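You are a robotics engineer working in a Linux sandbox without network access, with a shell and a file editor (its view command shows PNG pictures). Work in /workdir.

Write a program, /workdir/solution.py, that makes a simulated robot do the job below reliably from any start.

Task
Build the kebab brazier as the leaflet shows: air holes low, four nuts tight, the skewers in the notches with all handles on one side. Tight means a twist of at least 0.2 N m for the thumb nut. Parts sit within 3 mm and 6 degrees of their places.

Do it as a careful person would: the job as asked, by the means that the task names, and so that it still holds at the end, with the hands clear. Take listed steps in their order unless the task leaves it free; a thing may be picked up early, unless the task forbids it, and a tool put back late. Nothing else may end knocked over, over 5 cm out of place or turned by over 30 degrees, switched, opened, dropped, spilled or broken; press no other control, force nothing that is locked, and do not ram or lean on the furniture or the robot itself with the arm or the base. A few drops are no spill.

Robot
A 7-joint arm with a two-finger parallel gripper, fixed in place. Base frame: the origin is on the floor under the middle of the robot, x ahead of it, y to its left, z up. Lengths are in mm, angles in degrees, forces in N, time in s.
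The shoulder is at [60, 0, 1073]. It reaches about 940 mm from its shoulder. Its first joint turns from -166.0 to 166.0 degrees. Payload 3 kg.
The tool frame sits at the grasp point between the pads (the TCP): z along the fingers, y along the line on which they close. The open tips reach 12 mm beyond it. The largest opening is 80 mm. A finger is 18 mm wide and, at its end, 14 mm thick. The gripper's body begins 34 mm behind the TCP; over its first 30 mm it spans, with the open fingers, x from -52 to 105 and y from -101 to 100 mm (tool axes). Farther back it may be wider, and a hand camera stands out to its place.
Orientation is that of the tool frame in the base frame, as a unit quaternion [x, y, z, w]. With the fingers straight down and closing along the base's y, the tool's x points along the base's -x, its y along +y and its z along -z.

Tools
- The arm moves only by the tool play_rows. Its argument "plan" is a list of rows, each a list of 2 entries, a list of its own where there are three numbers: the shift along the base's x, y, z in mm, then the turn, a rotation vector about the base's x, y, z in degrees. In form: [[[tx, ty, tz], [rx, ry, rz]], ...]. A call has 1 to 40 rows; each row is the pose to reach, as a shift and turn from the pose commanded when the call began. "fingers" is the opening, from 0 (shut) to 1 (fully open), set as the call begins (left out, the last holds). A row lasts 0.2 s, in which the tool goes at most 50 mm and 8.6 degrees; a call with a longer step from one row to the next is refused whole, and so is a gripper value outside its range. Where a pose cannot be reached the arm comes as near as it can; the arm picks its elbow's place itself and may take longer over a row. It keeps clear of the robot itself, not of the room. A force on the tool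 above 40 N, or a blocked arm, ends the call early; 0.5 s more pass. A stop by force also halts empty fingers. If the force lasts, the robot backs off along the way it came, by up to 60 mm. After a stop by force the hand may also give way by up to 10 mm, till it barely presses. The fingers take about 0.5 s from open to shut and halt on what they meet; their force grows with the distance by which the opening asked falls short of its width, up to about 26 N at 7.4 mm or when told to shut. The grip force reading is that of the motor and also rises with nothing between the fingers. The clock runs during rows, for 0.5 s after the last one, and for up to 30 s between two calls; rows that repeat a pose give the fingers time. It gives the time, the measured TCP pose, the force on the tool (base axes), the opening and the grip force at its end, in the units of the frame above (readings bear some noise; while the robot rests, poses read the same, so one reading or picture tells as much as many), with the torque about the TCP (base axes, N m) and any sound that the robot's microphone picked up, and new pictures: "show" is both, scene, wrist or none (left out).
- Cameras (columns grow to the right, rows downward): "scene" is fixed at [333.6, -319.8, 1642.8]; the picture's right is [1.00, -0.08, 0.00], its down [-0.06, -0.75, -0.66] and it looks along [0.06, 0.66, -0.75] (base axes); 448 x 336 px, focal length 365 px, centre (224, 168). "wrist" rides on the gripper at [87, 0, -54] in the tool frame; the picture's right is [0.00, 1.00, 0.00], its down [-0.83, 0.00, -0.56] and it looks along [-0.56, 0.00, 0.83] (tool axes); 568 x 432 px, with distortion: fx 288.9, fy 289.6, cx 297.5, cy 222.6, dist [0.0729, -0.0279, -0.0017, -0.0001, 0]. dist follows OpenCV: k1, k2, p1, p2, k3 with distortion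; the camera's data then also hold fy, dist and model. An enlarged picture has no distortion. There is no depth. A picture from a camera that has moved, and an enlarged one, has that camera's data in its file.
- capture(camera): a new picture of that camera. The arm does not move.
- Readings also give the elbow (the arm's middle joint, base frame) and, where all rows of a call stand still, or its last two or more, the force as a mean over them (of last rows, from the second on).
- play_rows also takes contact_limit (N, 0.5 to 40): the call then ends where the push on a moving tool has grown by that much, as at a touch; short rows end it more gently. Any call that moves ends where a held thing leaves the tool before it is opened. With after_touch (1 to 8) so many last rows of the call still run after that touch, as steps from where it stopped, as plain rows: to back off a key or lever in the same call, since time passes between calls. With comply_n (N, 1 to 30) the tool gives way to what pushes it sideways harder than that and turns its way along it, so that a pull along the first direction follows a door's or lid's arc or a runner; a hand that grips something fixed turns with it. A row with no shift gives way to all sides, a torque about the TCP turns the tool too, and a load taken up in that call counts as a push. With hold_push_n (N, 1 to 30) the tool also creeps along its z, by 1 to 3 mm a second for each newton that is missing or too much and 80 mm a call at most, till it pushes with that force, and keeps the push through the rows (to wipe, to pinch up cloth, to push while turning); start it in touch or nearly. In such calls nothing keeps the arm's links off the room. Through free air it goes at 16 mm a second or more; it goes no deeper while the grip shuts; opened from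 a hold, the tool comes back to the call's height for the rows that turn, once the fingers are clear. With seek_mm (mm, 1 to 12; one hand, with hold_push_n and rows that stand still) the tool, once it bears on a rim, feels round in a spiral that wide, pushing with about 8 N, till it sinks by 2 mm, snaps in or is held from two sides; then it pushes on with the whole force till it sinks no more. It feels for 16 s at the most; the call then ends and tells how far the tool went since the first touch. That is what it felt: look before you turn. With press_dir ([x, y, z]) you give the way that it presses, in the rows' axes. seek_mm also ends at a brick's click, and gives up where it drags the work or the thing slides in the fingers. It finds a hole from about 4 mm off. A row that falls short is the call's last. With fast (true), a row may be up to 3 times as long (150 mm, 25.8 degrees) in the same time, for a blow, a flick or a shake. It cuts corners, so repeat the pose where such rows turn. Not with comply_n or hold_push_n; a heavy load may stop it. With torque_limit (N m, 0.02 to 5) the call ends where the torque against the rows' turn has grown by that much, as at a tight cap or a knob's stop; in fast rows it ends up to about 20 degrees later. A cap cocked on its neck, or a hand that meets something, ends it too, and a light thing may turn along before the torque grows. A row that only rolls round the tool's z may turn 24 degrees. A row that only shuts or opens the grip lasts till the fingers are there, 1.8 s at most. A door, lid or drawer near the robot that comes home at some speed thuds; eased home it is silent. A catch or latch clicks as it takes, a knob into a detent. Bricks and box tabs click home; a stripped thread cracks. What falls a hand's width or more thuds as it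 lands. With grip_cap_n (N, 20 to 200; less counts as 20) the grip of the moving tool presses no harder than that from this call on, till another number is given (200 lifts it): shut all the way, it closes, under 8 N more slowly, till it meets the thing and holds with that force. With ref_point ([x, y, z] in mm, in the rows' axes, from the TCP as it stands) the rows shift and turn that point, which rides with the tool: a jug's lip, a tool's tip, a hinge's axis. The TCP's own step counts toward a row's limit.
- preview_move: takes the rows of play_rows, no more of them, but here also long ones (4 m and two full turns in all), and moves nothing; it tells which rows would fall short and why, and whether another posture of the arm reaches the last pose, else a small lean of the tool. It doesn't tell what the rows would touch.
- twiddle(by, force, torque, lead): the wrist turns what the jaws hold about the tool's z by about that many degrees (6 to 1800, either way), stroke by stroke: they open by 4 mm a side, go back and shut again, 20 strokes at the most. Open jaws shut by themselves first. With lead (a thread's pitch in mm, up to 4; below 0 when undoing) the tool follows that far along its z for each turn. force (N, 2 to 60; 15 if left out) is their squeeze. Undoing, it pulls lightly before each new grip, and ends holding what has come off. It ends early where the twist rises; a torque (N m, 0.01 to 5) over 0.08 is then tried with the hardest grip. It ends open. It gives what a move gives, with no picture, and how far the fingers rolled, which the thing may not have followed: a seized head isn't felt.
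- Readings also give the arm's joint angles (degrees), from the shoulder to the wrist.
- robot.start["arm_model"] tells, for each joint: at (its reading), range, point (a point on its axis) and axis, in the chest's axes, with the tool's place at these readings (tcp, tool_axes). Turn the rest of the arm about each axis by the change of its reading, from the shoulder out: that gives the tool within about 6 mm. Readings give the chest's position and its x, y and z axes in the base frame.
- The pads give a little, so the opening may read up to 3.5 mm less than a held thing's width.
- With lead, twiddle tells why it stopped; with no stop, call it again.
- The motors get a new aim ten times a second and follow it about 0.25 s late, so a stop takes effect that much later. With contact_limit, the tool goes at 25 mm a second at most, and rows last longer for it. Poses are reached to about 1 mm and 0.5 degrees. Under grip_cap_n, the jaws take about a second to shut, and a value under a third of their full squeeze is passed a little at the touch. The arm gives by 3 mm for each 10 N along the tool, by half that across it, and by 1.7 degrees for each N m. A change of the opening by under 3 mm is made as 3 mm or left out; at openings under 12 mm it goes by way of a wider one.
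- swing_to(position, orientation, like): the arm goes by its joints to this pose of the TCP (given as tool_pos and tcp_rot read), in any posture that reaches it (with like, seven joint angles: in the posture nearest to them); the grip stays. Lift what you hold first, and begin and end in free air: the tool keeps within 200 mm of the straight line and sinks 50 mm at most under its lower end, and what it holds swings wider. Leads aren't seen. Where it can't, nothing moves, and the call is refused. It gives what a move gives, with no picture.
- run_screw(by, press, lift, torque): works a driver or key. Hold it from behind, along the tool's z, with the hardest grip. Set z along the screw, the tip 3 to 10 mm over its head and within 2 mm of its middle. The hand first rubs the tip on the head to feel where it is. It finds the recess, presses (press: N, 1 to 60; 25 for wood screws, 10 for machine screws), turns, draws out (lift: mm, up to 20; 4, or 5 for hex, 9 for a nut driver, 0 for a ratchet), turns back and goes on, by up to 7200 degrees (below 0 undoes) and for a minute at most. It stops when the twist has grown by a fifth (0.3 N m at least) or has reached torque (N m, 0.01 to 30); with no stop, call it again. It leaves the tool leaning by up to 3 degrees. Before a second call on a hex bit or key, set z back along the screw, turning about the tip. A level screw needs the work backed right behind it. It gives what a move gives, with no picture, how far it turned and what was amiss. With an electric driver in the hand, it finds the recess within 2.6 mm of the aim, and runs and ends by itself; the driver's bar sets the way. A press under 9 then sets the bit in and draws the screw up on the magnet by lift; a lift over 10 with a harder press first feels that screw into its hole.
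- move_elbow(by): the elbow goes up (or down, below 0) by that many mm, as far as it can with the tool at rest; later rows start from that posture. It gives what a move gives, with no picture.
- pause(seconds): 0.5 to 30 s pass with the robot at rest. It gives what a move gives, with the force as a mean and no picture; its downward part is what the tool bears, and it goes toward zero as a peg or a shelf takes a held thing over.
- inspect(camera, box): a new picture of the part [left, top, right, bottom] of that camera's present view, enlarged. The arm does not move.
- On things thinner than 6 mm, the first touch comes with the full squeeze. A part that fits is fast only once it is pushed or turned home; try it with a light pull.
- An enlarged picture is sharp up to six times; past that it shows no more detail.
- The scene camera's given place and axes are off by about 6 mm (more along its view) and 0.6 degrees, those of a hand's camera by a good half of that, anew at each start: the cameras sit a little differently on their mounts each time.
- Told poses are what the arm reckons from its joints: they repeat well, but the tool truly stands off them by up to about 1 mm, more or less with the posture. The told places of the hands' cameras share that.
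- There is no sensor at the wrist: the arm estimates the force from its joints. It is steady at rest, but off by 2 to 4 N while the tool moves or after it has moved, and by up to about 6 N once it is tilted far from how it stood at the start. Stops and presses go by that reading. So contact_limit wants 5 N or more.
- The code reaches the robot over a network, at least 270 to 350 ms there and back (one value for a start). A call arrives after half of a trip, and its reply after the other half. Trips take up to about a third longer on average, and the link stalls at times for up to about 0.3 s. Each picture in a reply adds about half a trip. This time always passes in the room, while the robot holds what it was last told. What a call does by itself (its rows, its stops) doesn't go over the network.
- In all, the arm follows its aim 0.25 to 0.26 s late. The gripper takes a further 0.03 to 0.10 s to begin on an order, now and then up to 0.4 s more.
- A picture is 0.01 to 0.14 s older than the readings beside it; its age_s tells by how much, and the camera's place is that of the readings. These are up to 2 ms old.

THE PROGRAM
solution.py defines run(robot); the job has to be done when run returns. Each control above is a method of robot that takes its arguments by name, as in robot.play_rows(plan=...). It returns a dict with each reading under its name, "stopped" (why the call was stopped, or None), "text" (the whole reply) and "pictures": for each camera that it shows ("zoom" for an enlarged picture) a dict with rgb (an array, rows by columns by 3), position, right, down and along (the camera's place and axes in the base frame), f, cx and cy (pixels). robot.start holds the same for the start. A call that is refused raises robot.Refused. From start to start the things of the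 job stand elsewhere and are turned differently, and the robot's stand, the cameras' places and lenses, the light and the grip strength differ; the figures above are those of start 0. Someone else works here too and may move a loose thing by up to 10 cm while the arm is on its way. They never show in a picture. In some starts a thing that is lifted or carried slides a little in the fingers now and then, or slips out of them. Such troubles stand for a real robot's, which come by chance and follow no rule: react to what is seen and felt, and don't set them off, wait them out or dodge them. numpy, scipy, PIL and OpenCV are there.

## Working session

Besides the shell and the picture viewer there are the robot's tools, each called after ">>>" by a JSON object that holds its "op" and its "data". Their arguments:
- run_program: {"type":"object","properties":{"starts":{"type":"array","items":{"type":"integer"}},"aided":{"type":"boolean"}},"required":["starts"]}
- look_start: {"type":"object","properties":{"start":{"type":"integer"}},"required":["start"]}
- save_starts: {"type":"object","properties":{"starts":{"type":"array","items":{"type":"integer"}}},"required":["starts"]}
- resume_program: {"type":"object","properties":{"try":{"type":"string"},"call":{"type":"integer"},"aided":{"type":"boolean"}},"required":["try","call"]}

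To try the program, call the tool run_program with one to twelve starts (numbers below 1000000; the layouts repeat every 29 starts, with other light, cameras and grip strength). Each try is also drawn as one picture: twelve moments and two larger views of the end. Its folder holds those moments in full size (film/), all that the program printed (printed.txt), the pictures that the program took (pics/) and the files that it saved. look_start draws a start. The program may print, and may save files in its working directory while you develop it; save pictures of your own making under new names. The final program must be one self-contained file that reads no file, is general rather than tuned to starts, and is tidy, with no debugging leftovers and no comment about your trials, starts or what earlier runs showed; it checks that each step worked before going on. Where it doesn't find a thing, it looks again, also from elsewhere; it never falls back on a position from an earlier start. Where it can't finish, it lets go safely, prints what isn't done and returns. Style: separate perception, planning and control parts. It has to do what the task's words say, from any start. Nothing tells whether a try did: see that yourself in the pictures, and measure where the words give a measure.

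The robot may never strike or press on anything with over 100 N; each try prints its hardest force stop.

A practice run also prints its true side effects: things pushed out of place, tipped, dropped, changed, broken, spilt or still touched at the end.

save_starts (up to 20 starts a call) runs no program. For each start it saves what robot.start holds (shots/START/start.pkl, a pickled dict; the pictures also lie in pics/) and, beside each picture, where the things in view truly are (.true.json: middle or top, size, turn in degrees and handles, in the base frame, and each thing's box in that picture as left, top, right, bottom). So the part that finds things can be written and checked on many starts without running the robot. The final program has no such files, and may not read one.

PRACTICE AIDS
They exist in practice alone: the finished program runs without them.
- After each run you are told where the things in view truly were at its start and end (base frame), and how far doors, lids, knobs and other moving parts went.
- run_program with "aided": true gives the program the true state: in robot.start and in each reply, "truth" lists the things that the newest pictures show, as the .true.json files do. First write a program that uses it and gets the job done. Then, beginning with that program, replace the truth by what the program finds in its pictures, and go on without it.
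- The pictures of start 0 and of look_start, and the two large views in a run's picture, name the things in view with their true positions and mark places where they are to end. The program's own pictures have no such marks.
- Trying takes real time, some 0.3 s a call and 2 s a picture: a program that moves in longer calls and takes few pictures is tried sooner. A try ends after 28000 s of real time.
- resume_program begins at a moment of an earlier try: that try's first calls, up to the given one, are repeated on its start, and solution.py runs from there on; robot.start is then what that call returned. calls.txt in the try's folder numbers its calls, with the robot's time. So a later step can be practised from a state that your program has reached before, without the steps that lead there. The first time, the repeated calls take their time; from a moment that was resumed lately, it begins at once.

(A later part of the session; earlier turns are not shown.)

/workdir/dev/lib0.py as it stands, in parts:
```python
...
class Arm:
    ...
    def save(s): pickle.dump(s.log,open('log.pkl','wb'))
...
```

View /workdir/runs/055_start24/film.png

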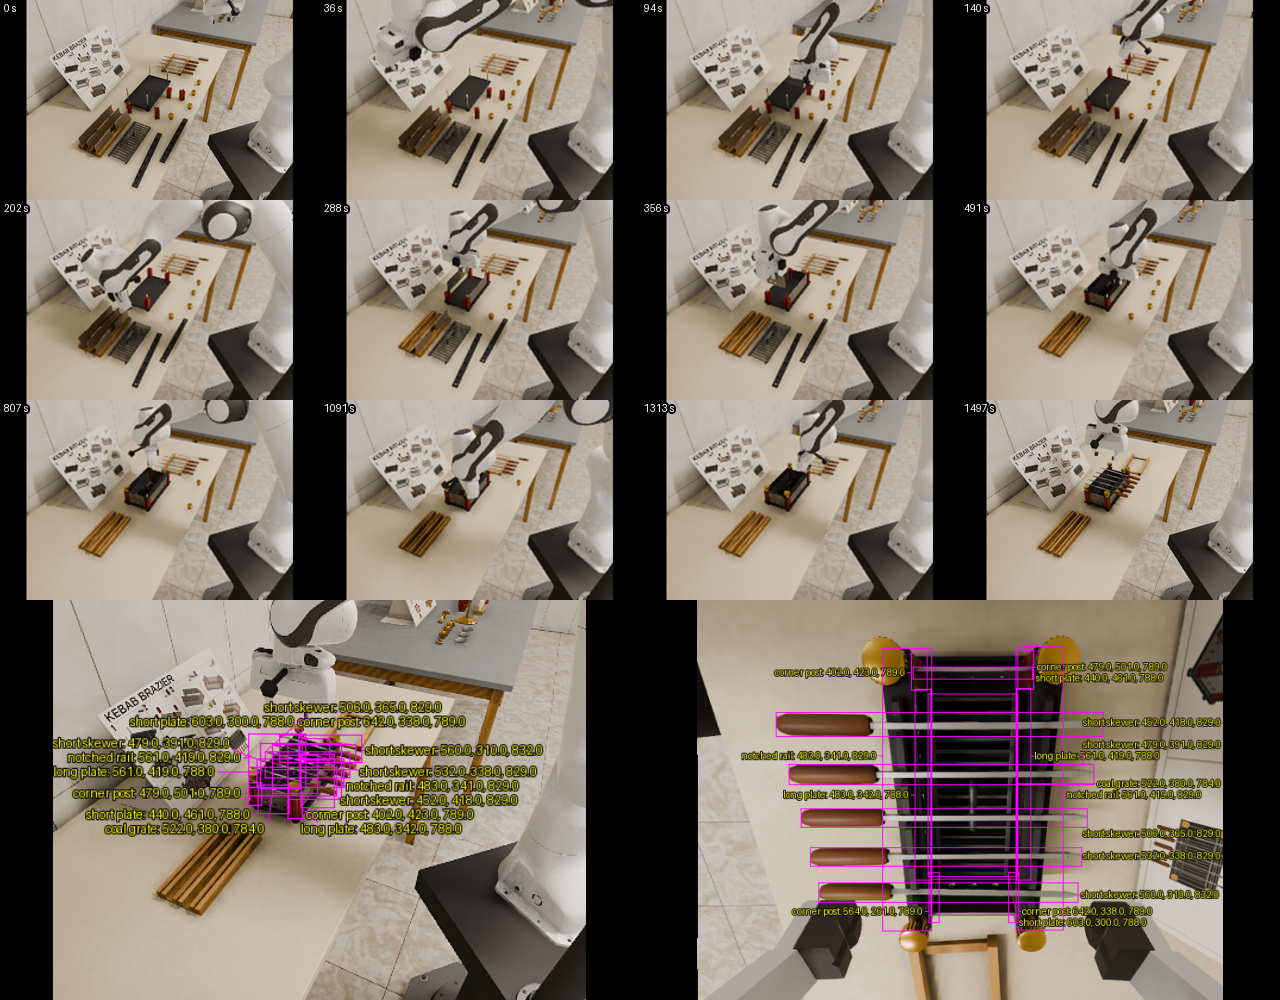

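View /workdir/runs/055_start25/film.png

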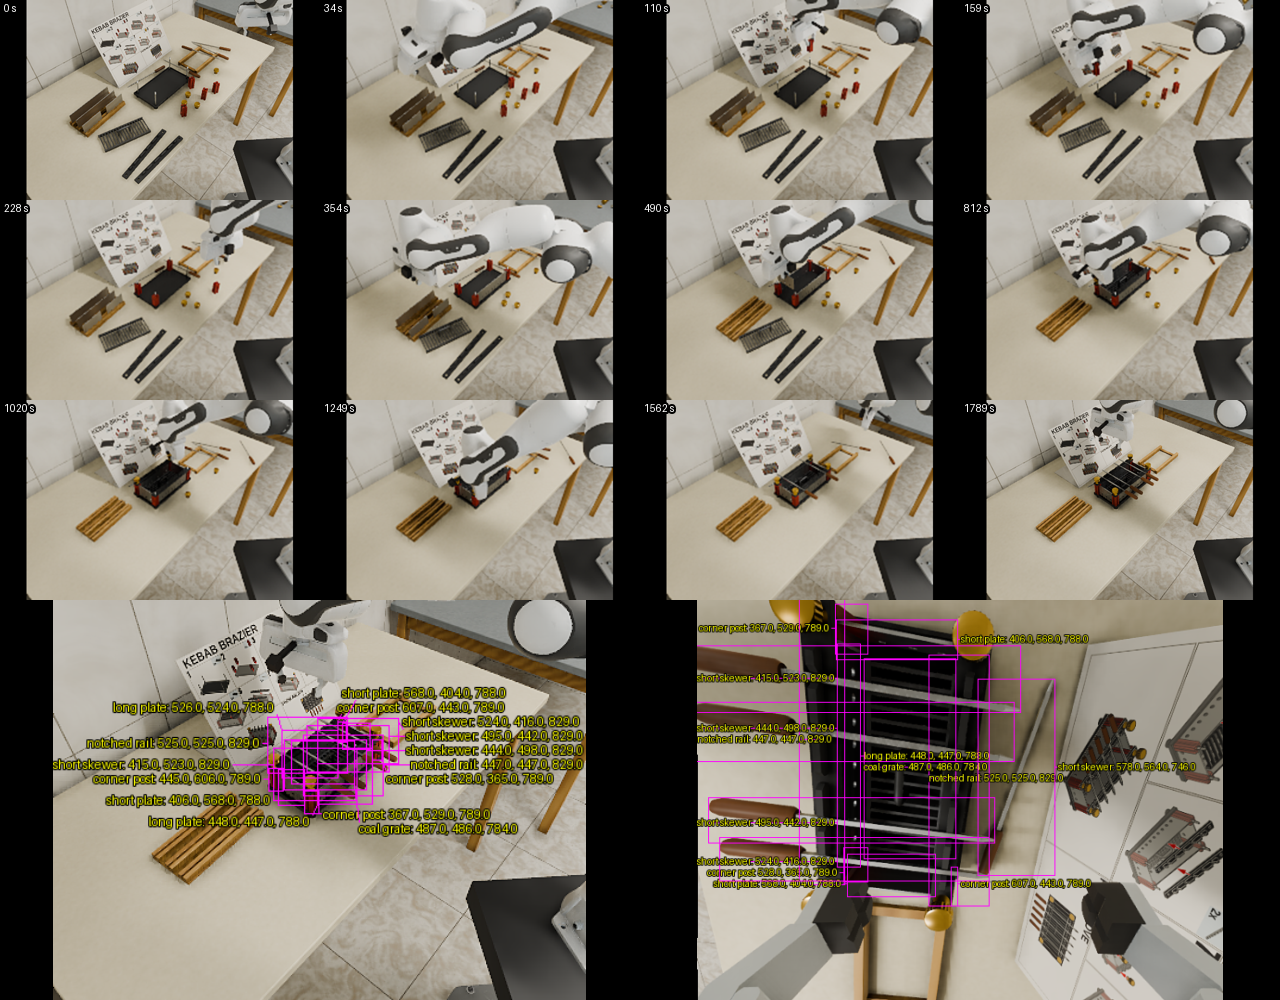

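```bash
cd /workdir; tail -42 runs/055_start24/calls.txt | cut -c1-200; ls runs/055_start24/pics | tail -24
```

```text
487 1425.6 s play_rows
488 1431.8 s play_rows
489 1433.0 s play_rows
490 1433.3 s capture
491 1435.0 s play_rows
492 1436.2 s play_rows
493 1438.7 s play_rows
494 1440.6 s play_rows
495 1442.2 s play_rows
496 1442.5 s capture
497 1445.0 s swing_to
498 1446.4 s pause
499 1446.7 s capture
500 1448.7 s play_rows
501 1449.0 s capture
502 1450.5 s play_rows
503 1452.7 s play_rows
504 1454.6 s play_rows
505 1456.2 s play_rows
506 1457.8 s play_rows
507 1464.0 s play_rows
508 1465.2 s play_rows
509 1465.5 s capture
510 1467.2 s play_rows
511 1468.5 s play_rows
512 1471.0 s play_rows
513 1472.6 s play_rows
514 1474.2 s play_rows
515 1474.6 s capture
516 1479.3 s swing_to
517 1480.6 s pause
518 1482.4 s play_rows
519 1482.7 s capture
520 1485.8 s swing_to
521 1487.1 s pause
522 1487.4 s capture
523 1490.4 s swing_to
524 1491.7 s pause
525 1492.0 s capture
526 1494.9 s swing_to
527 1496.3 s pause
528 1496.6 s capture
534_wrist.json
534_wrist.png
536_wrist.json
536_wrist.png
544_wrist.json
544_wrist.png
550_wrist.json
550_wrist.png
553_wrist.json
553_wrist.png
555_wrist.json
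555_wrist.png
564_wrist.json
564_wrist.png
570_wrist.json
570_wrist.png
574_wrist.json
574_wrist.png
577_wrist.json
577_wrist.png
580_wrist.json
580_wrist.png
583_wrist.json
583_wrist.png
```

```bash
cd /workdir && python3 - <<'E'
from PIL import Image
import numpy as np
d='runs/055_start24/pics/'
ims=[np.array(Image.open(d+f'{n}_wrist.png').convert('RGB')) for n in (553,555,564,570,574,580)]
Image.fromarray(np.vstack([np.hstack(ims[k:k+2]) for k in (0,2,4)])).save('tmp/a.png')
E
sed -n 112,146p src/20_parts.py; sed -n 1,14p src/20_parts.py
```

```text
               for side in (-1, 1)]
    return Kind("grate", bars + Solid.of((both(28), both(4), (12, 51))),
                [Feature(tops + sides, MIRROR), Feature(handle, MIRROR)], [Patch(bars, IRON), Patch(bars, BLACK)],
                details=[Feature(tops, SHEEN), Feature(sides + handle, MIRROR)])


def rail_kind():
    bar = Solid.of((both(127), both(11), (0, 6)))
    ends = np.r_[-102.5, NOTCH_PITCH * np.arange(-2, 3), 102.5]
    teeth = [np.vstack([box((left + gap, right - gap), both(3), zs) for gap, zs in ((3.5, (6, 13)), (7.5, [18]))])
             for left, right in zip(ends, ends[1:])]
    holes = [lathe((3.8, 6), centre=(x, 0), sides=12) for x in both(ROD_X)]
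    whole = Feature(bar.corners() + teeth, BLACK)
    return Kind("rail", bar + Solid.of((both(99), both(3), (6, 18))), [whole], [Patch(bar, BLACK)],
                details=[Feature(bar.corners(), MIRROR), Feature(teeth, SHEEN)],
                marks=[whole, Feature(teeth + holes, MIRROR)])


def nut_kind():
    shape = [lathe((13.4, 14.5), (13.4, 24.7), (11, 26)), lathe((6.8, 0), (6.8, 15)), lathe((9, 0), (6.8, 4.5))]
    head = Solid.of((both(13.5), both(8), (14.5, 26)), (both(8), both(13.5), (14.5, 26)))
    return Kind("nut", head + Solid.of((both(8), both(8), (0, 14.5))), [Feature(shape, BRASS)],
                [Patch(head, BRASS)], folds=24, details=[Feature(shape, MIRROR)])


def skewer_kind():
    """Unlike the others, a skewer has its origin on its axis. The point is at +x."""
    handle = Solid.of(((-120, -56), both(8), both(8)))
    blade = Solid.of(((-56, 120), both(2.5), both(2.5)))
    grip = transform(turn(y=90), lathe((5.8, -120), (7.75, -113.5), (7.75, -60.5), (6.8, -56)))
    steel = np.vstack([box((-56, 108), both(2.5), both(2.5)), [(120, 0, 0)]])
    stances = [shift(-90, 0, height) @ turn(y=dip) @ shift(90) for height, dip in ((9, 1.9), (24.5, 0), (13, -12))]
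    return Kind("skewer", handle + blade, [Feature([grip], BROWN), Feature([steel], MIRROR)],
                [Patch(handle, BROWN)], 1, stances)

# ----------------------------------------------------------------------------
# The things of the job. Each has its origin under its middle and x along its length.
# ----------------------------------------------------------------------------

Feature = namedtuple("Feature", "shape colour")
Patch = namedtuple("Patch", "solid colour")
CORNERS = [(1, 1), (-1, 1), (-1, -1), (1, -1)]
ROD_X, ROD_Y, ROD_SHOULDER, ROD_TOP = 115.0, 55.0, 88.0, 100.0
FLOOR = 18.0
WALL = 62.0
NOTCH_PITCH = 38.0
SLOT_PITCH, SLOT_FLOOR = 42.0, 5.0
NUT_TRAVEL = 6.8
TOLERANCE = 3.0
```

View /workdir/tmp/a.png

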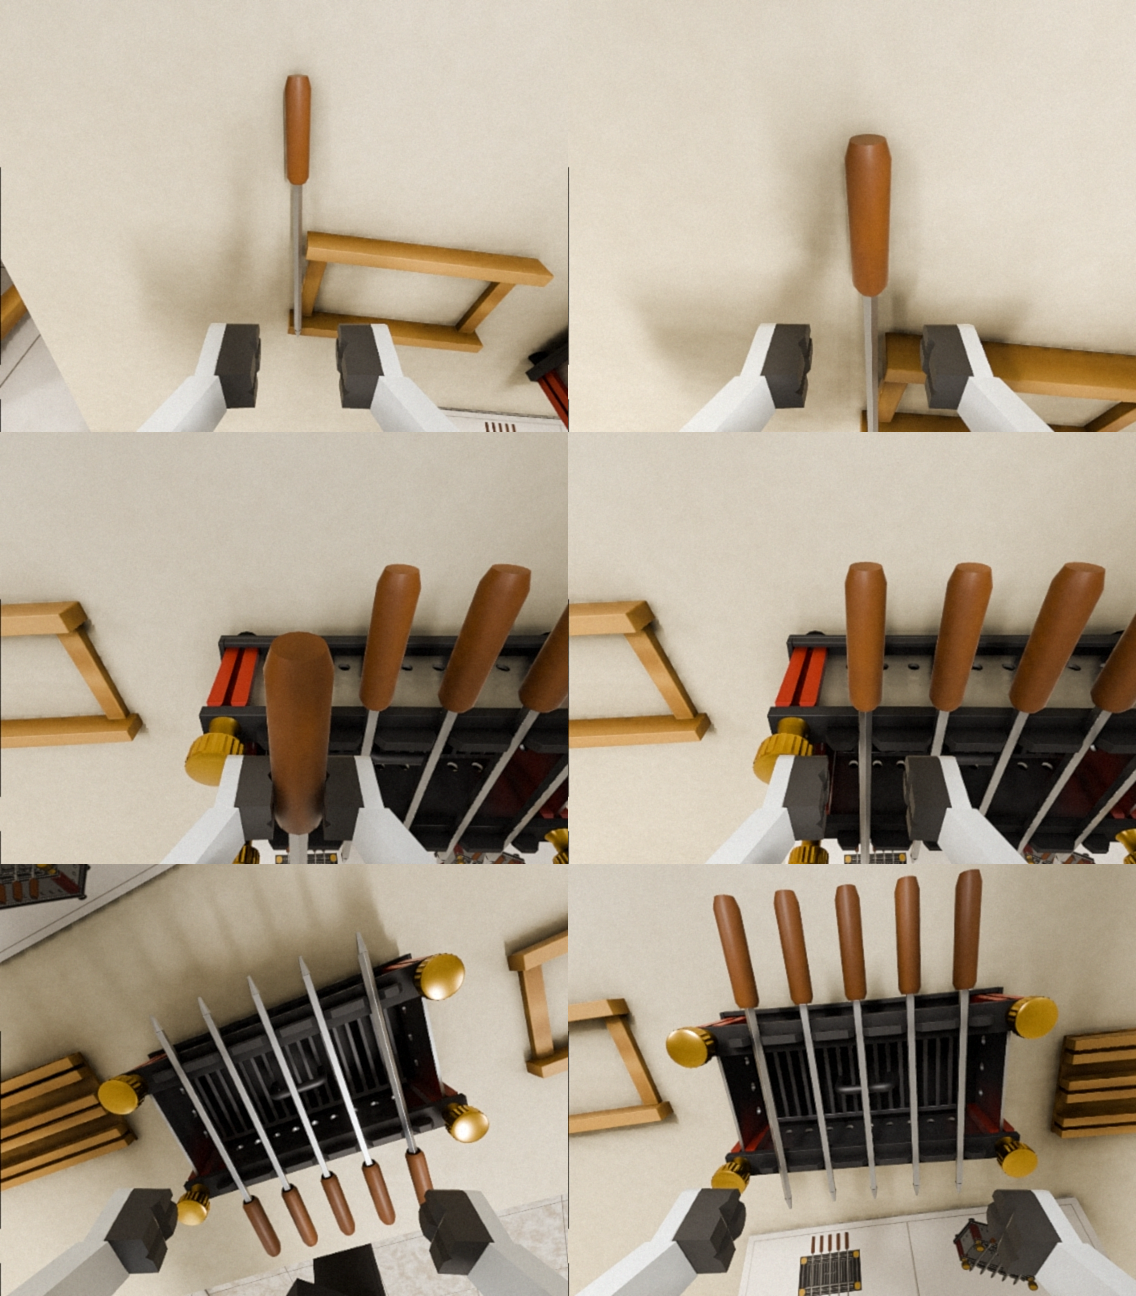

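```bash
cd /workdir && wc -l src/*.py && cat src/80_handler.py
```

```text
    25 src/00_head.py
   191 src/10_geometry.py
    85 src/15_colours.py
   212 src/20_parts.py
   219 src/30_camera.py
    91 src/35_search.py
    74 src/40_calibration.py
   222 src/45_scene.py
   125 src/47_tracking.py
   230 src/48_fallen.py
    83 src/50_kinematics.py
    76 src/55_grips.py
   523 src/60_planner.py
   129 src/70_arm.py
    79 src/75_survey.py
   342 src/80_handler.py
   124 src/90_builder.py
  2830 total
# ----------------------------------------------------------------------------
# Control: taking things and setting them down
# ----------------------------------------------------------------------------

class Handler:
    """Carries out plans, and keeps the scene up to date as it does."""

    HOVER = ROD_TOP + 9
    LOW_HOVER = 25.0
    SEEN = 0.35
    SEEN_AGAIN = {GRATE: 0.8, RAIL: 0.8, SKEWER: 0.6}
    SEATED = 4.5
    HANGING = 3.2
    ASTRAY = 2.5
    OFFSETS = [(0, 0), (0, 0), (0, 1.6), (0, -1.6), (2, 0), (-2, 0)]
    SLOT_OFFSETS = [(0, across) for across in (0, 0, 1.4, -1.4, 2.8, -2.8, 4.2, -4.2)]
    TWISTS = (0.3, 0.3, 0.3, 0.3, 0.25, 0.22)

    def __init__(self, arm, eye, planner):
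        self.arm = arm
        self.eye = eye
        self.planner = planner
        self.scene = planner.scene
        self.held = None
        self.in_hand = np.eye(4)

    @property
    def load(self):
        return NOTHING if self.held is None else self.held.kind.solid.at(self.in_hand)

    def check_hold(self):
        if self.held is not None:
            self.held.pose = self.arm.pose @ self.in_hand
            if self.arm.opening < 1.0:
                thing, self.held = self.held, None
                thing.fallen = True
                raise Setback(f"the {thing.kind.name} slipped out", thing)

    def slide(self, tool, speed=120.0, **options):
        self.arm.slide(tool, speed, **options)
        self.check_hold()

    def rise(self):
        if self.planner.aloft(self.arm.aim, self.load)[2, 3] > self.arm.aim[2, 3] + 1:
            if self.held is None and not is_under(self.arm.aim, backed(self.arm.aim, APPROACH)):
                self.slide(backed(self.arm.aim, APPROACH), 60)
            self.slide(self.planner.aloft(self.arm.aim, self.load))

    def travel(self, tool):
        for stop in self.planner.route(self.arm.joints, tool, self.load, self.arm.opening):
            self.arm.swing(stop)
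            self.check_hold()
            if self.arm.stopped:
                raise Setback("the arm was stopped on its way")

    def carry(self, tool):
        """Take the held thing to a pose: low over the table, or else by the arm's joints."""
        way = self.planner.low_way(self.arm.joints, tool, self.load, self.arm.opening)
        if way is not None:
            self.slide(shift(z=way[0][2, 3] - self.arm.aim[2, 3]) @ self.arm.aim)
            self.arm.trace(way[1:] + way[-1:])
            self.check_hold()
        if way is None or self.arm.stopped or np.abs(self.arm.joints - self.arm.kinematics.solve(tool)).max() > 35:
            self.rise()
            self.travel(self.planner.aloft(tool, self.load))
        self.slide(tool)

    def sight(self, thing, search, before=None):
        """Update a thing's pose from a new picture; gives how well it shows. It should show about as well as before."""
        view = self.eye.look()
        if thing.carrier is self.scene.rack:
            self.watch_carrier(thing.carrier, view)
        fit = track_standing(self.scene, thing, [view], search)
        if fit.support < self.SEEN or fit.count < 15:
            raise Setback(f"the {thing.kind.name} is not where it was", thing)
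        self.scene.move(thing, fit.pose)
        if before is not None and thing.kind in self.SEEN_AGAIN and (
                fit.support < before * self.SEEN_AGAIN[thing.kind] or end_support(self.scene, thing, view) < self.SEEN):
            raise Setback(f"the {thing.kind.name} seems to have been moved", thing)
        return fit.support

    def reach(self, plan):
        """Bring the open fingers round a thing; gives the pose that they are to have there."""
        thing, grip = plan.thing, plan.grip
        on_thing = inverse(thing.pose) @ plan.pick.tool
        self.travel(self.planner.aloft(backed(plan.pick.tool, APPROACH), thing.kind.solid.at(inverse(grip.tool))))
        support = self.sight(thing, 7)
        self.slide(backed(thing.pose @ on_thing, APPROACH), opening=plan.pick.opening)
        self.sight(thing, 3, None if thing.failed_grips else support)
        tool = plan.pick.tool if plan.action is TIGHTEN else thing.pose @ on_thing
        self.slide(backed(tool, APPROACH - 10))
        self.slide(backed(tool, -grip.sink), 40, contact_limit=8)
        if distance(self.arm.pose, tool) > 4:
            raise Setback(f"the hand did not get round the {thing.kind.name}", thing)
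        if self.arm.stopped and not grip.sink:
            self.slide(backed(self.arm.aim, 1.5))
        if thing.kind is RAIL and not (thing.fallen or thing.failed_grips) and has_slid(thing, self.eye.look()):
            raise Setback("the rail seems to have been moved", thing)
        return tool

    def grasp(self, plan):
        tool, width = self.reach(plan), plan.grip.width
        if plan.grip.sink:
            self.arm.pinch()
        else:
            self.arm.set_opening(0)
        if not max(0.6 * width - 0.5, width - 6) < self.arm.opening < width + 2.5:
            self.slide(backed(self.arm.aim, plan.grip.sink))
            self.arm.set_opening(plan.pick.opening)
            raise Setback(f"the fingers did not close on the {plan.thing.kind.name}", plan.thing)
        miss = transform(inverse(self.arm.pose), tool[:3, 3])
        self.in_hand = shift(miss[0], 0, miss[2]) @ inverse(plan.grip.tool)

    def lift(self, thing):
        self.scene.things.remove(thing)
        self.held, thing.carrier, thing.stand = thing, None, thing.pose
        self.slide(shift(z=22) @ self.arm.aim, 40)

    def view_load(self):
        kind, corners = self.held.kind, np.vstack(self.load.corners())
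        if kind in (GRATE, RAIL) or self.arm.opening > 40:
            return self.eye.look()
        shown = corners[corners[:, 0] > -15] if kind in PLATES else corners
        return self.eye.look_closely(transform(self.arm.pose, shown))

    def watch_load(self):
        """Take note of how the held thing lies between the pads; gives by how many degrees it has swung."""
        if self.held.kind is SKEWER:
            return 0.0
        fit = track_held(self.scene, self.held, self.view_load(), self.arm.pose)
        if fit.support < 0.55 or fit.count < 15:
            return 0.0
        before, self.in_hand = self.in_hand, inverse(self.arm.pose) @ fit.pose
        self.check_hold()
        return rotation_between(before, self.in_hand)[1]

    def watch_carrier(self, carrier, view):
        """Where the base or the rack seems to stand from here."""
        track, sure = (track_base, 0.75) if carrier is self.scene.base else (track_holder, 0.6)
        fit = track(self.scene, carrier, [view], carrier.pose, self.load.at(self.arm.pose))
        if fit.tried > 60 and fit.support < 0.2:
            raise Setback(f"the {carrier.kind.name} is not where it was", carrier)
        if fit.count < 40 or fit.support < sure:
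            return carrier.pose
        if distance(fit.pose, carrier.pose) > 1.8 or angle(fit.pose, carrier.pose) > 0.6:
            self.scene.move(carrier, fit.pose)
        return fit.pose

    def hoisted(self, tool, level):
        """The pose straight over or under another in which the load's lowest point is at a level."""
        return shift(z=level - lowest(self.load.at(tool))) @ tool

    def hover(self, place, offset, level):
        """Hold the thing over a place, moved along and across it; gives the tool's pose down there."""
        tool = place @ inverse(self.in_hand)
        tool = pose(offset[0] * np.cross(UP, place[:3, 1]) + offset[1] * place[:3, 1]) @ tool
        self.slide(self.hoisted(tool, level))
        return tool

    def lower(self, tool, push):
        """Go down till the held thing meets something; gives how far over the goal that was."""
        self.slide(shift(z=-2.5) @ tool, 30, contact_limit=push)
        return self.arm.pose[2, 3] - tool[2, 3]

    def enter(self, tool):
        """Start a plate into its posts; tells whether it went. An end that catches swings it without being felt."""
        inside = shift(z=WALL - 7) @ tool
        if self.lower(inside, 6) > 0 and self.lower(inside, 11) > 2:
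            return False
        return not has_swung(self.held, self.view_load(), self.arm.pose)

    def urge(self, tool, reach):
        """Go on from a touch short of a seat, feeling about on a rod's tip; tells whether the thing got there."""
        for _ in range(3):
            start = self.arm.pose[2, 3]
            if self.held.kind in (POST, RAIL, NUT) and self.held.pose[2, 3] > self.scene.table + ROD_SHOULDER - 4:
                self.arm.feel(3)
                self.check_hold()
            else:
                self.lower(tool, 11)
            if self.arm.pose[2, 3] - tool[2, 3] < reach or self.arm.pose[2, 3] > start - 2:
                break
        return self.arm.pose[2, 3] - tool[2, 3] < reach

    def insert(self, place, carrier):
        """Lower the held thing to a place, trying round it for the way in."""
        kind, seating, along = self.held.kind, carrier is self.scene.base, 0.0
        reach = self.SEATED + (5.5 if kind in PLATES or seating and kind is NUT else 0)
        level = self.scene.table + self.HOVER if carrier else lowest(kind.solid.at(place)) + self.LOW_HOVER
        offsets = self.OFFSETS if seating else self.SLOT_OFFSETS if carrier else [(0, 0)]
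        for attempt, offset in enumerate(np.array(offsets)):
            tool = self.hover(place, offset + (along, 0), level)
            swing = self.watch_load()
            if attempt and seating and kind in PLATES and abs(swing) > 2.5:
                along = -np.sign(swing * tool[:3, 1] @ place[:3, 1])
            tool = self.hover(place, offset + (along, 0), level)
            if not (seating and kind in PLATES) or self.enter(tool):
                if self.lower(tool, 6) < reach or seating and self.urge(tool, reach):
                    return
            self.slide(self.hoisted(self.arm.aim, level))
        raise Setback(f"the {kind.name} does not go in", *filter(None, [carrier]))

    def deliver(self, hold, carrier):
        thing, place = self.held, hold.frame
        self.carry(self.planner.aloft(hold.tool, self.load) if carrier else shift(z=self.LOW_HOVER) @ hold.tool)
        if carrier is not None:
            on_carrier, view = inverse(carrier.pose) @ place, self.eye.look()
            place = self.watch_carrier(carrier, view) @ on_carrier
            if thing.kind in PLATES and carrier is self.scene.base:
                place = track_slots(self.scene, place, view, self.load.at(self.arm.pose))
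        self.insert(place, carrier)
        self.release(hold.opening)
        thing.pose = pose(thing.pose[:3, 3], place[:3, :3]) if thing.kind is NUT else place
        thing.carrier = carrier

    def release(self, opening):
        self.scene.things.append(self.held)
        self.held = None
        self.arm.set_opening(opening)

    def let_go(self):
        """Set the held thing down on whatever lies under it."""
        self.lower(self.hoisted(self.arm.aim, self.scene.table), 8)
        self.release(self.arm.opening + 12)

    def put_down(self):
        """Be rid of the held thing: where it came from, else wherever there is room."""
        self.rise()
        self.watch_load()
        for hold, carrier in islice(self.planner.refuges(self.held, inverse(self.in_hand)), 3):
            try:
                self.deliver(hold, carrier)
                return
            except Setback as setback:
                self.scene.doubt(*setback.suspects)
                if self.held is None:
                    raise
        self.let_go()

    def inspect(self, thing):
        """Check that a thing has stayed where it was let go of. If one on a rod has not, the base has moved."""
        search = 6 if thing.kind is SKEWER or thing.carrier is self.scene.rack else 4
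        fit = track_standing(self.scene, thing, [self.eye.look()], search)
        if fit.support < self.SEEN:
            raise Setback(f"the {thing.kind.name} did not stay in place", thing)
        if thing.carrier is not self.scene.base:
            thing.pose = fit.pose
        elif distance(fit.pose, thing.pose) > self.ASTRAY:
            self.scene.doubt(thing if thing.kind in (GRATE, SKEWER) else self.scene.base)

    def press_home(self, rail):
        """Press a rail down toward each end, which may hang on its rod's shoulder; tells whether both are down."""
        over, gaps = shift(z=22) @ self.arm.aim, []
        self.slide(over)
        self.arm.set_opening(0)
        for x in both(1.5 * NOTCH_PITCH):
            ready = pose(x * rail.pose[:3, 0]) @ over
            tool = shift(z=rail.pose[2, 3] + RAIL.size[2] - lowest(finger_solid(0).at(ready))) @ ready
            self.slide(ready)
            if self.lower(tool, 8) > self.HANGING:
                self.arm.feel(3)
            gaps.append(self.arm.pose[2, 3] - tool[2, 3])
            self.slide(ready)
        return max(gaps) < self.HANGING

    def roll_flat(self, skewer):
        """Rub the fingertips across the blade of a skewer that has fallen; it may be wedged on edge in its notches."""
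        tool = downward(transform(skewer.pose, (SKEWER_OFFSET, 0, 14.5)), yaw_of(self.arm.aim))
        self.slide(self.planner.aloft(tool), opening=0)
        self.slide(shift(z=12) @ tool)
        self.lower(tool, 6)
        self.arm.rub(5 * skewer.pose[:3, 1])
        self.rise()

    def transfer(self, plan):
        thing = plan.thing
        self.grasp(plan)
        self.lift(thing)
        self.deliver(plan.place, plan.outcome.carrier)
        if plan.action is SEAT and thing.kind is RAIL and not self.press_home(thing):
            thing.carrier = None
            raise Setback("a rail does not lie flat")
        self.rise()
        if plan.action is SEAT and thing.kind is SKEWER and thing.fallen:
            self.roll_flat(thing)
        if plan.action is TURN:
            thing.pose = plan.outcome.pose
            self.scene.doubt(thing)
        else:
            thing.fallen = False
            self.inspect(thing)

    def tow(self, plan):
        self.grasp(plan)
        start = self.arm.pose
        self.slide(pose((plan.place.tool - plan.pick.tool)[:3, 3]) @ self.arm.aim, 20, contact_limit=20)
        self.scene.move(self.scene.rack, pose((self.arm.pose - start)[:3, 3] * (1, 1, 0)) @ self.scene.rack.pose)
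        self.scene.doubt(self.scene.rack)
        self.arm.set_opening(plan.place.opening)
        self.rise()

    def drag(self, plan):
        self.reach(plan)
        self.arm.rub((plan.place.tool - plan.pick.tool)[:3, 3])
        plan.thing.pose, plan.thing.fallen = plan.outcome.pose, True
        self.scene.doubt(plan.thing)
        self.rise()

    def is_raised(self, seat):
        """Whether a nut looks more as if it stood at the top of its thread than in its seat."""
        views, scene = [self.eye.look()], self.scene.supposing(self.scene.of_kind(NUT))
        high, low = (track_standing(scene, Thing(NUT, shift(z=rise) @ seat), views, 2) for rise in (NUT_TRAVEL, 0))
        return high.count > low.count

    def tighten(self, plan):
        """Screw a nut down till the twist rises; last with less twist, in case the jaws slip before that."""
        nut = plan.thing
        self.reach(plan)
        seat = min((self.scene.base.pose @ each for each in SEATS[NUT]), key=lambda each: distance(each, nut.pose))
        height, lowest_grip = self.arm.pose[2, 3], (seat @ plan.grip.tool)[2, 3] + 1
        for twist in self.TWISTS:
            self.arm.twiddle(by=1800, lead=1, torque=twist)
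            nut.tight = "torque" in (self.arm.stopped or "")
            if nut.tight:
                break
            height = max(height - NUT_TRAVEL / 2, lowest_grip)
            self.slide(downward((*plan.pick.tool[:2, 3], height), yaw_of(self.arm.pose)), 40)
        self.rise()
        if not nut.tight and self.is_raised(seat):
            nut.carrier = None
            raise Setback("a nut does not catch on its thread")
        nut.pose = seat
        if not nut.tight:
            raise Setback("a nut does not come tight", nut)
        self.inspect(nut)

    def carry_out(self, plan):
        try:
            {TOW: self.tow, DRAG: self.drag, TIGHTEN: self.tighten}.get(plan.action, self.transfer)(plan)
        except Setback:
            plan.thing.failed_grips.append(plan.grip)
            raise
```

```bash
cd /workdir && cat src/90_builder.py
```

```text
# ----------------------------------------------------------------------------
# The job
# ----------------------------------------------------------------------------

class Builder:
    """Works through the leaflet's steps, and looks into whatever goes wrong."""

    PATIENCE = 16
    REPEATS = 6
    MOST_MOVES = 45

    def __init__(self, robot):
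        self.arm = Arm(robot)
        self.eye = Eye(robot, self.arm)
        self.surveyor = Surveyor(robot, self.arm, self.eye)
        self.scene = self.surveyor.survey()
        self.planner = Planner(self.arm.kinematics, self.scene)
        self.handler = Handler(self.arm, self.eye, self.planner)

    def look_from(self, tools):
        views = []
        for tool in tools:
            tool = max(tool, self.planner.aloft(tool), key=lambda each: each[2, 3])
            with suppress(NoWay):
                self.handler.travel(tool)
                if self.arm.opening < Arm.FULL_OPENING - 2:
                    self.arm.set_opening(Arm.FULL_OPENING)
                views.append(self.eye.look())
        return views

    def look_round(self, place):
        azimuth = self.arm.kinematics.azimuth(place)
        centre = np.r_[place[:2], self.scene.table] - max(self.arm.kinematics.radius(place) - 720, 0) * heading(azimuth)
        return self.look_from(downward(centre + (0, 0, 240) + 20 * heading(azimuth + yaw), azimuth + yaw, 14)
                              for yaw in (345, 270, 180, 95))

    def look_into(self, suspect):
        """Find a thing anew: where it was, else anywhere on the table."""
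        review(self.scene, self.look_round(suspect.centre), suspect)
        if self.scene.lost:
            centre = self.scene.base.pose[:3, 3]
            views = self.look_from(self.surveyor.station_poses(MAIN_STATIONS + SPARE_STATIONS, centre))
            for thing in seek_lost(self.scene, views, centre, 750):
                review(self.scene, self.look_round(thing.centre), thing)

    def clear_hand(self):
        if self.handler.held is not None:
            self.scene.doubt(self.handler.held)
            self.handler.put_down()
        self.handler.rise()

    def advance(self, last):
        """Make one move toward the end of a step, or of an earlier one that has come undone."""
        self.clear_hand()
        while self.scene.doubtful:
            self.look_into(self.scene.doubtful[0])
            del self.scene.doubtful[0]
        step = self.planner.first_open(last)
        if step is not None:
            plan = self.planner.next_move(step)
            if plan is None:
                raise Setback(f"no {step.name} can be taken", *self.scene.loose(step), *self.scene.lost)
            self.handler.carry_out(plan)

    def do_step(self, step):
        reasons = []
        for _ in range(self.MOST_MOVES):
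            if not self.scene.doubtful and self.planner.first_open(step) is None:
                return
            try:
                self.advance(step)
            except Setback as setback:
                self.scene.doubt(*setback.suspects)
                reasons.append(str(setback))
                if len(reasons) > self.PATIENCE or reasons.count(reasons[-1]) > self.REPEATS:
                    raise
        raise Setback(f"the {step.name}s take too many moves")

    def check_work(self):
        """Look at the finished brazier from all sides; tells whether its top is still as it was put."""
        views = self.look_round(self.scene.base.centre)
        follow_carrier(self.scene, self.scene.base, views)
        for thing in self.scene.of_kind(NUT, SKEWER):
            fit = track_standing(self.scene, thing, views, 5)
            if fit.support < Handler.SEEN:
                self.scene.doubt(thing)
            elif thing.kind is SKEWER and distance(fit.pose, thing.pose) > TOLERANCE:
                thing.pose, thing.carrier = fit.pose, None
        return not self.scene.doubtful and not self.scene.loose(SKEWER)

    def build(self):
        for _ in range(3):
            for step in STEPS:
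                self.do_step(step)
            if self.check_work():
                return
        raise Setback("the finished brazier does not look right")

    def withdraw(self):
        """Set down what is held and take the hand away from the work."""
        with suppress(Setback):
            self.clear_hand()
        with suppress(Setback):
            if self.handler.held is not None:
                self.handler.let_go()
            self.handler.rise()

    def undone(self):
        counts = {f"{kind.name}(s) not in place": len(self.scene.vacant(kind)) for kind in STEPS}
        counts["nut(s) not tight"] = len(self.planner.slack_nuts())
        return [f"{count} {fault}" for fault, count in counts.items() if count]


def run(robot):
    try:
        builder = Builder(robot)
    except Setback as setback:
        print(f"Nothing is built: {setback}.")
        return
    try:
        builder.build()
    except Exception as trouble:
        builder.withdraw()
        print(f"Not done: {trouble}.", *builder.undone(), sep="\n")
```

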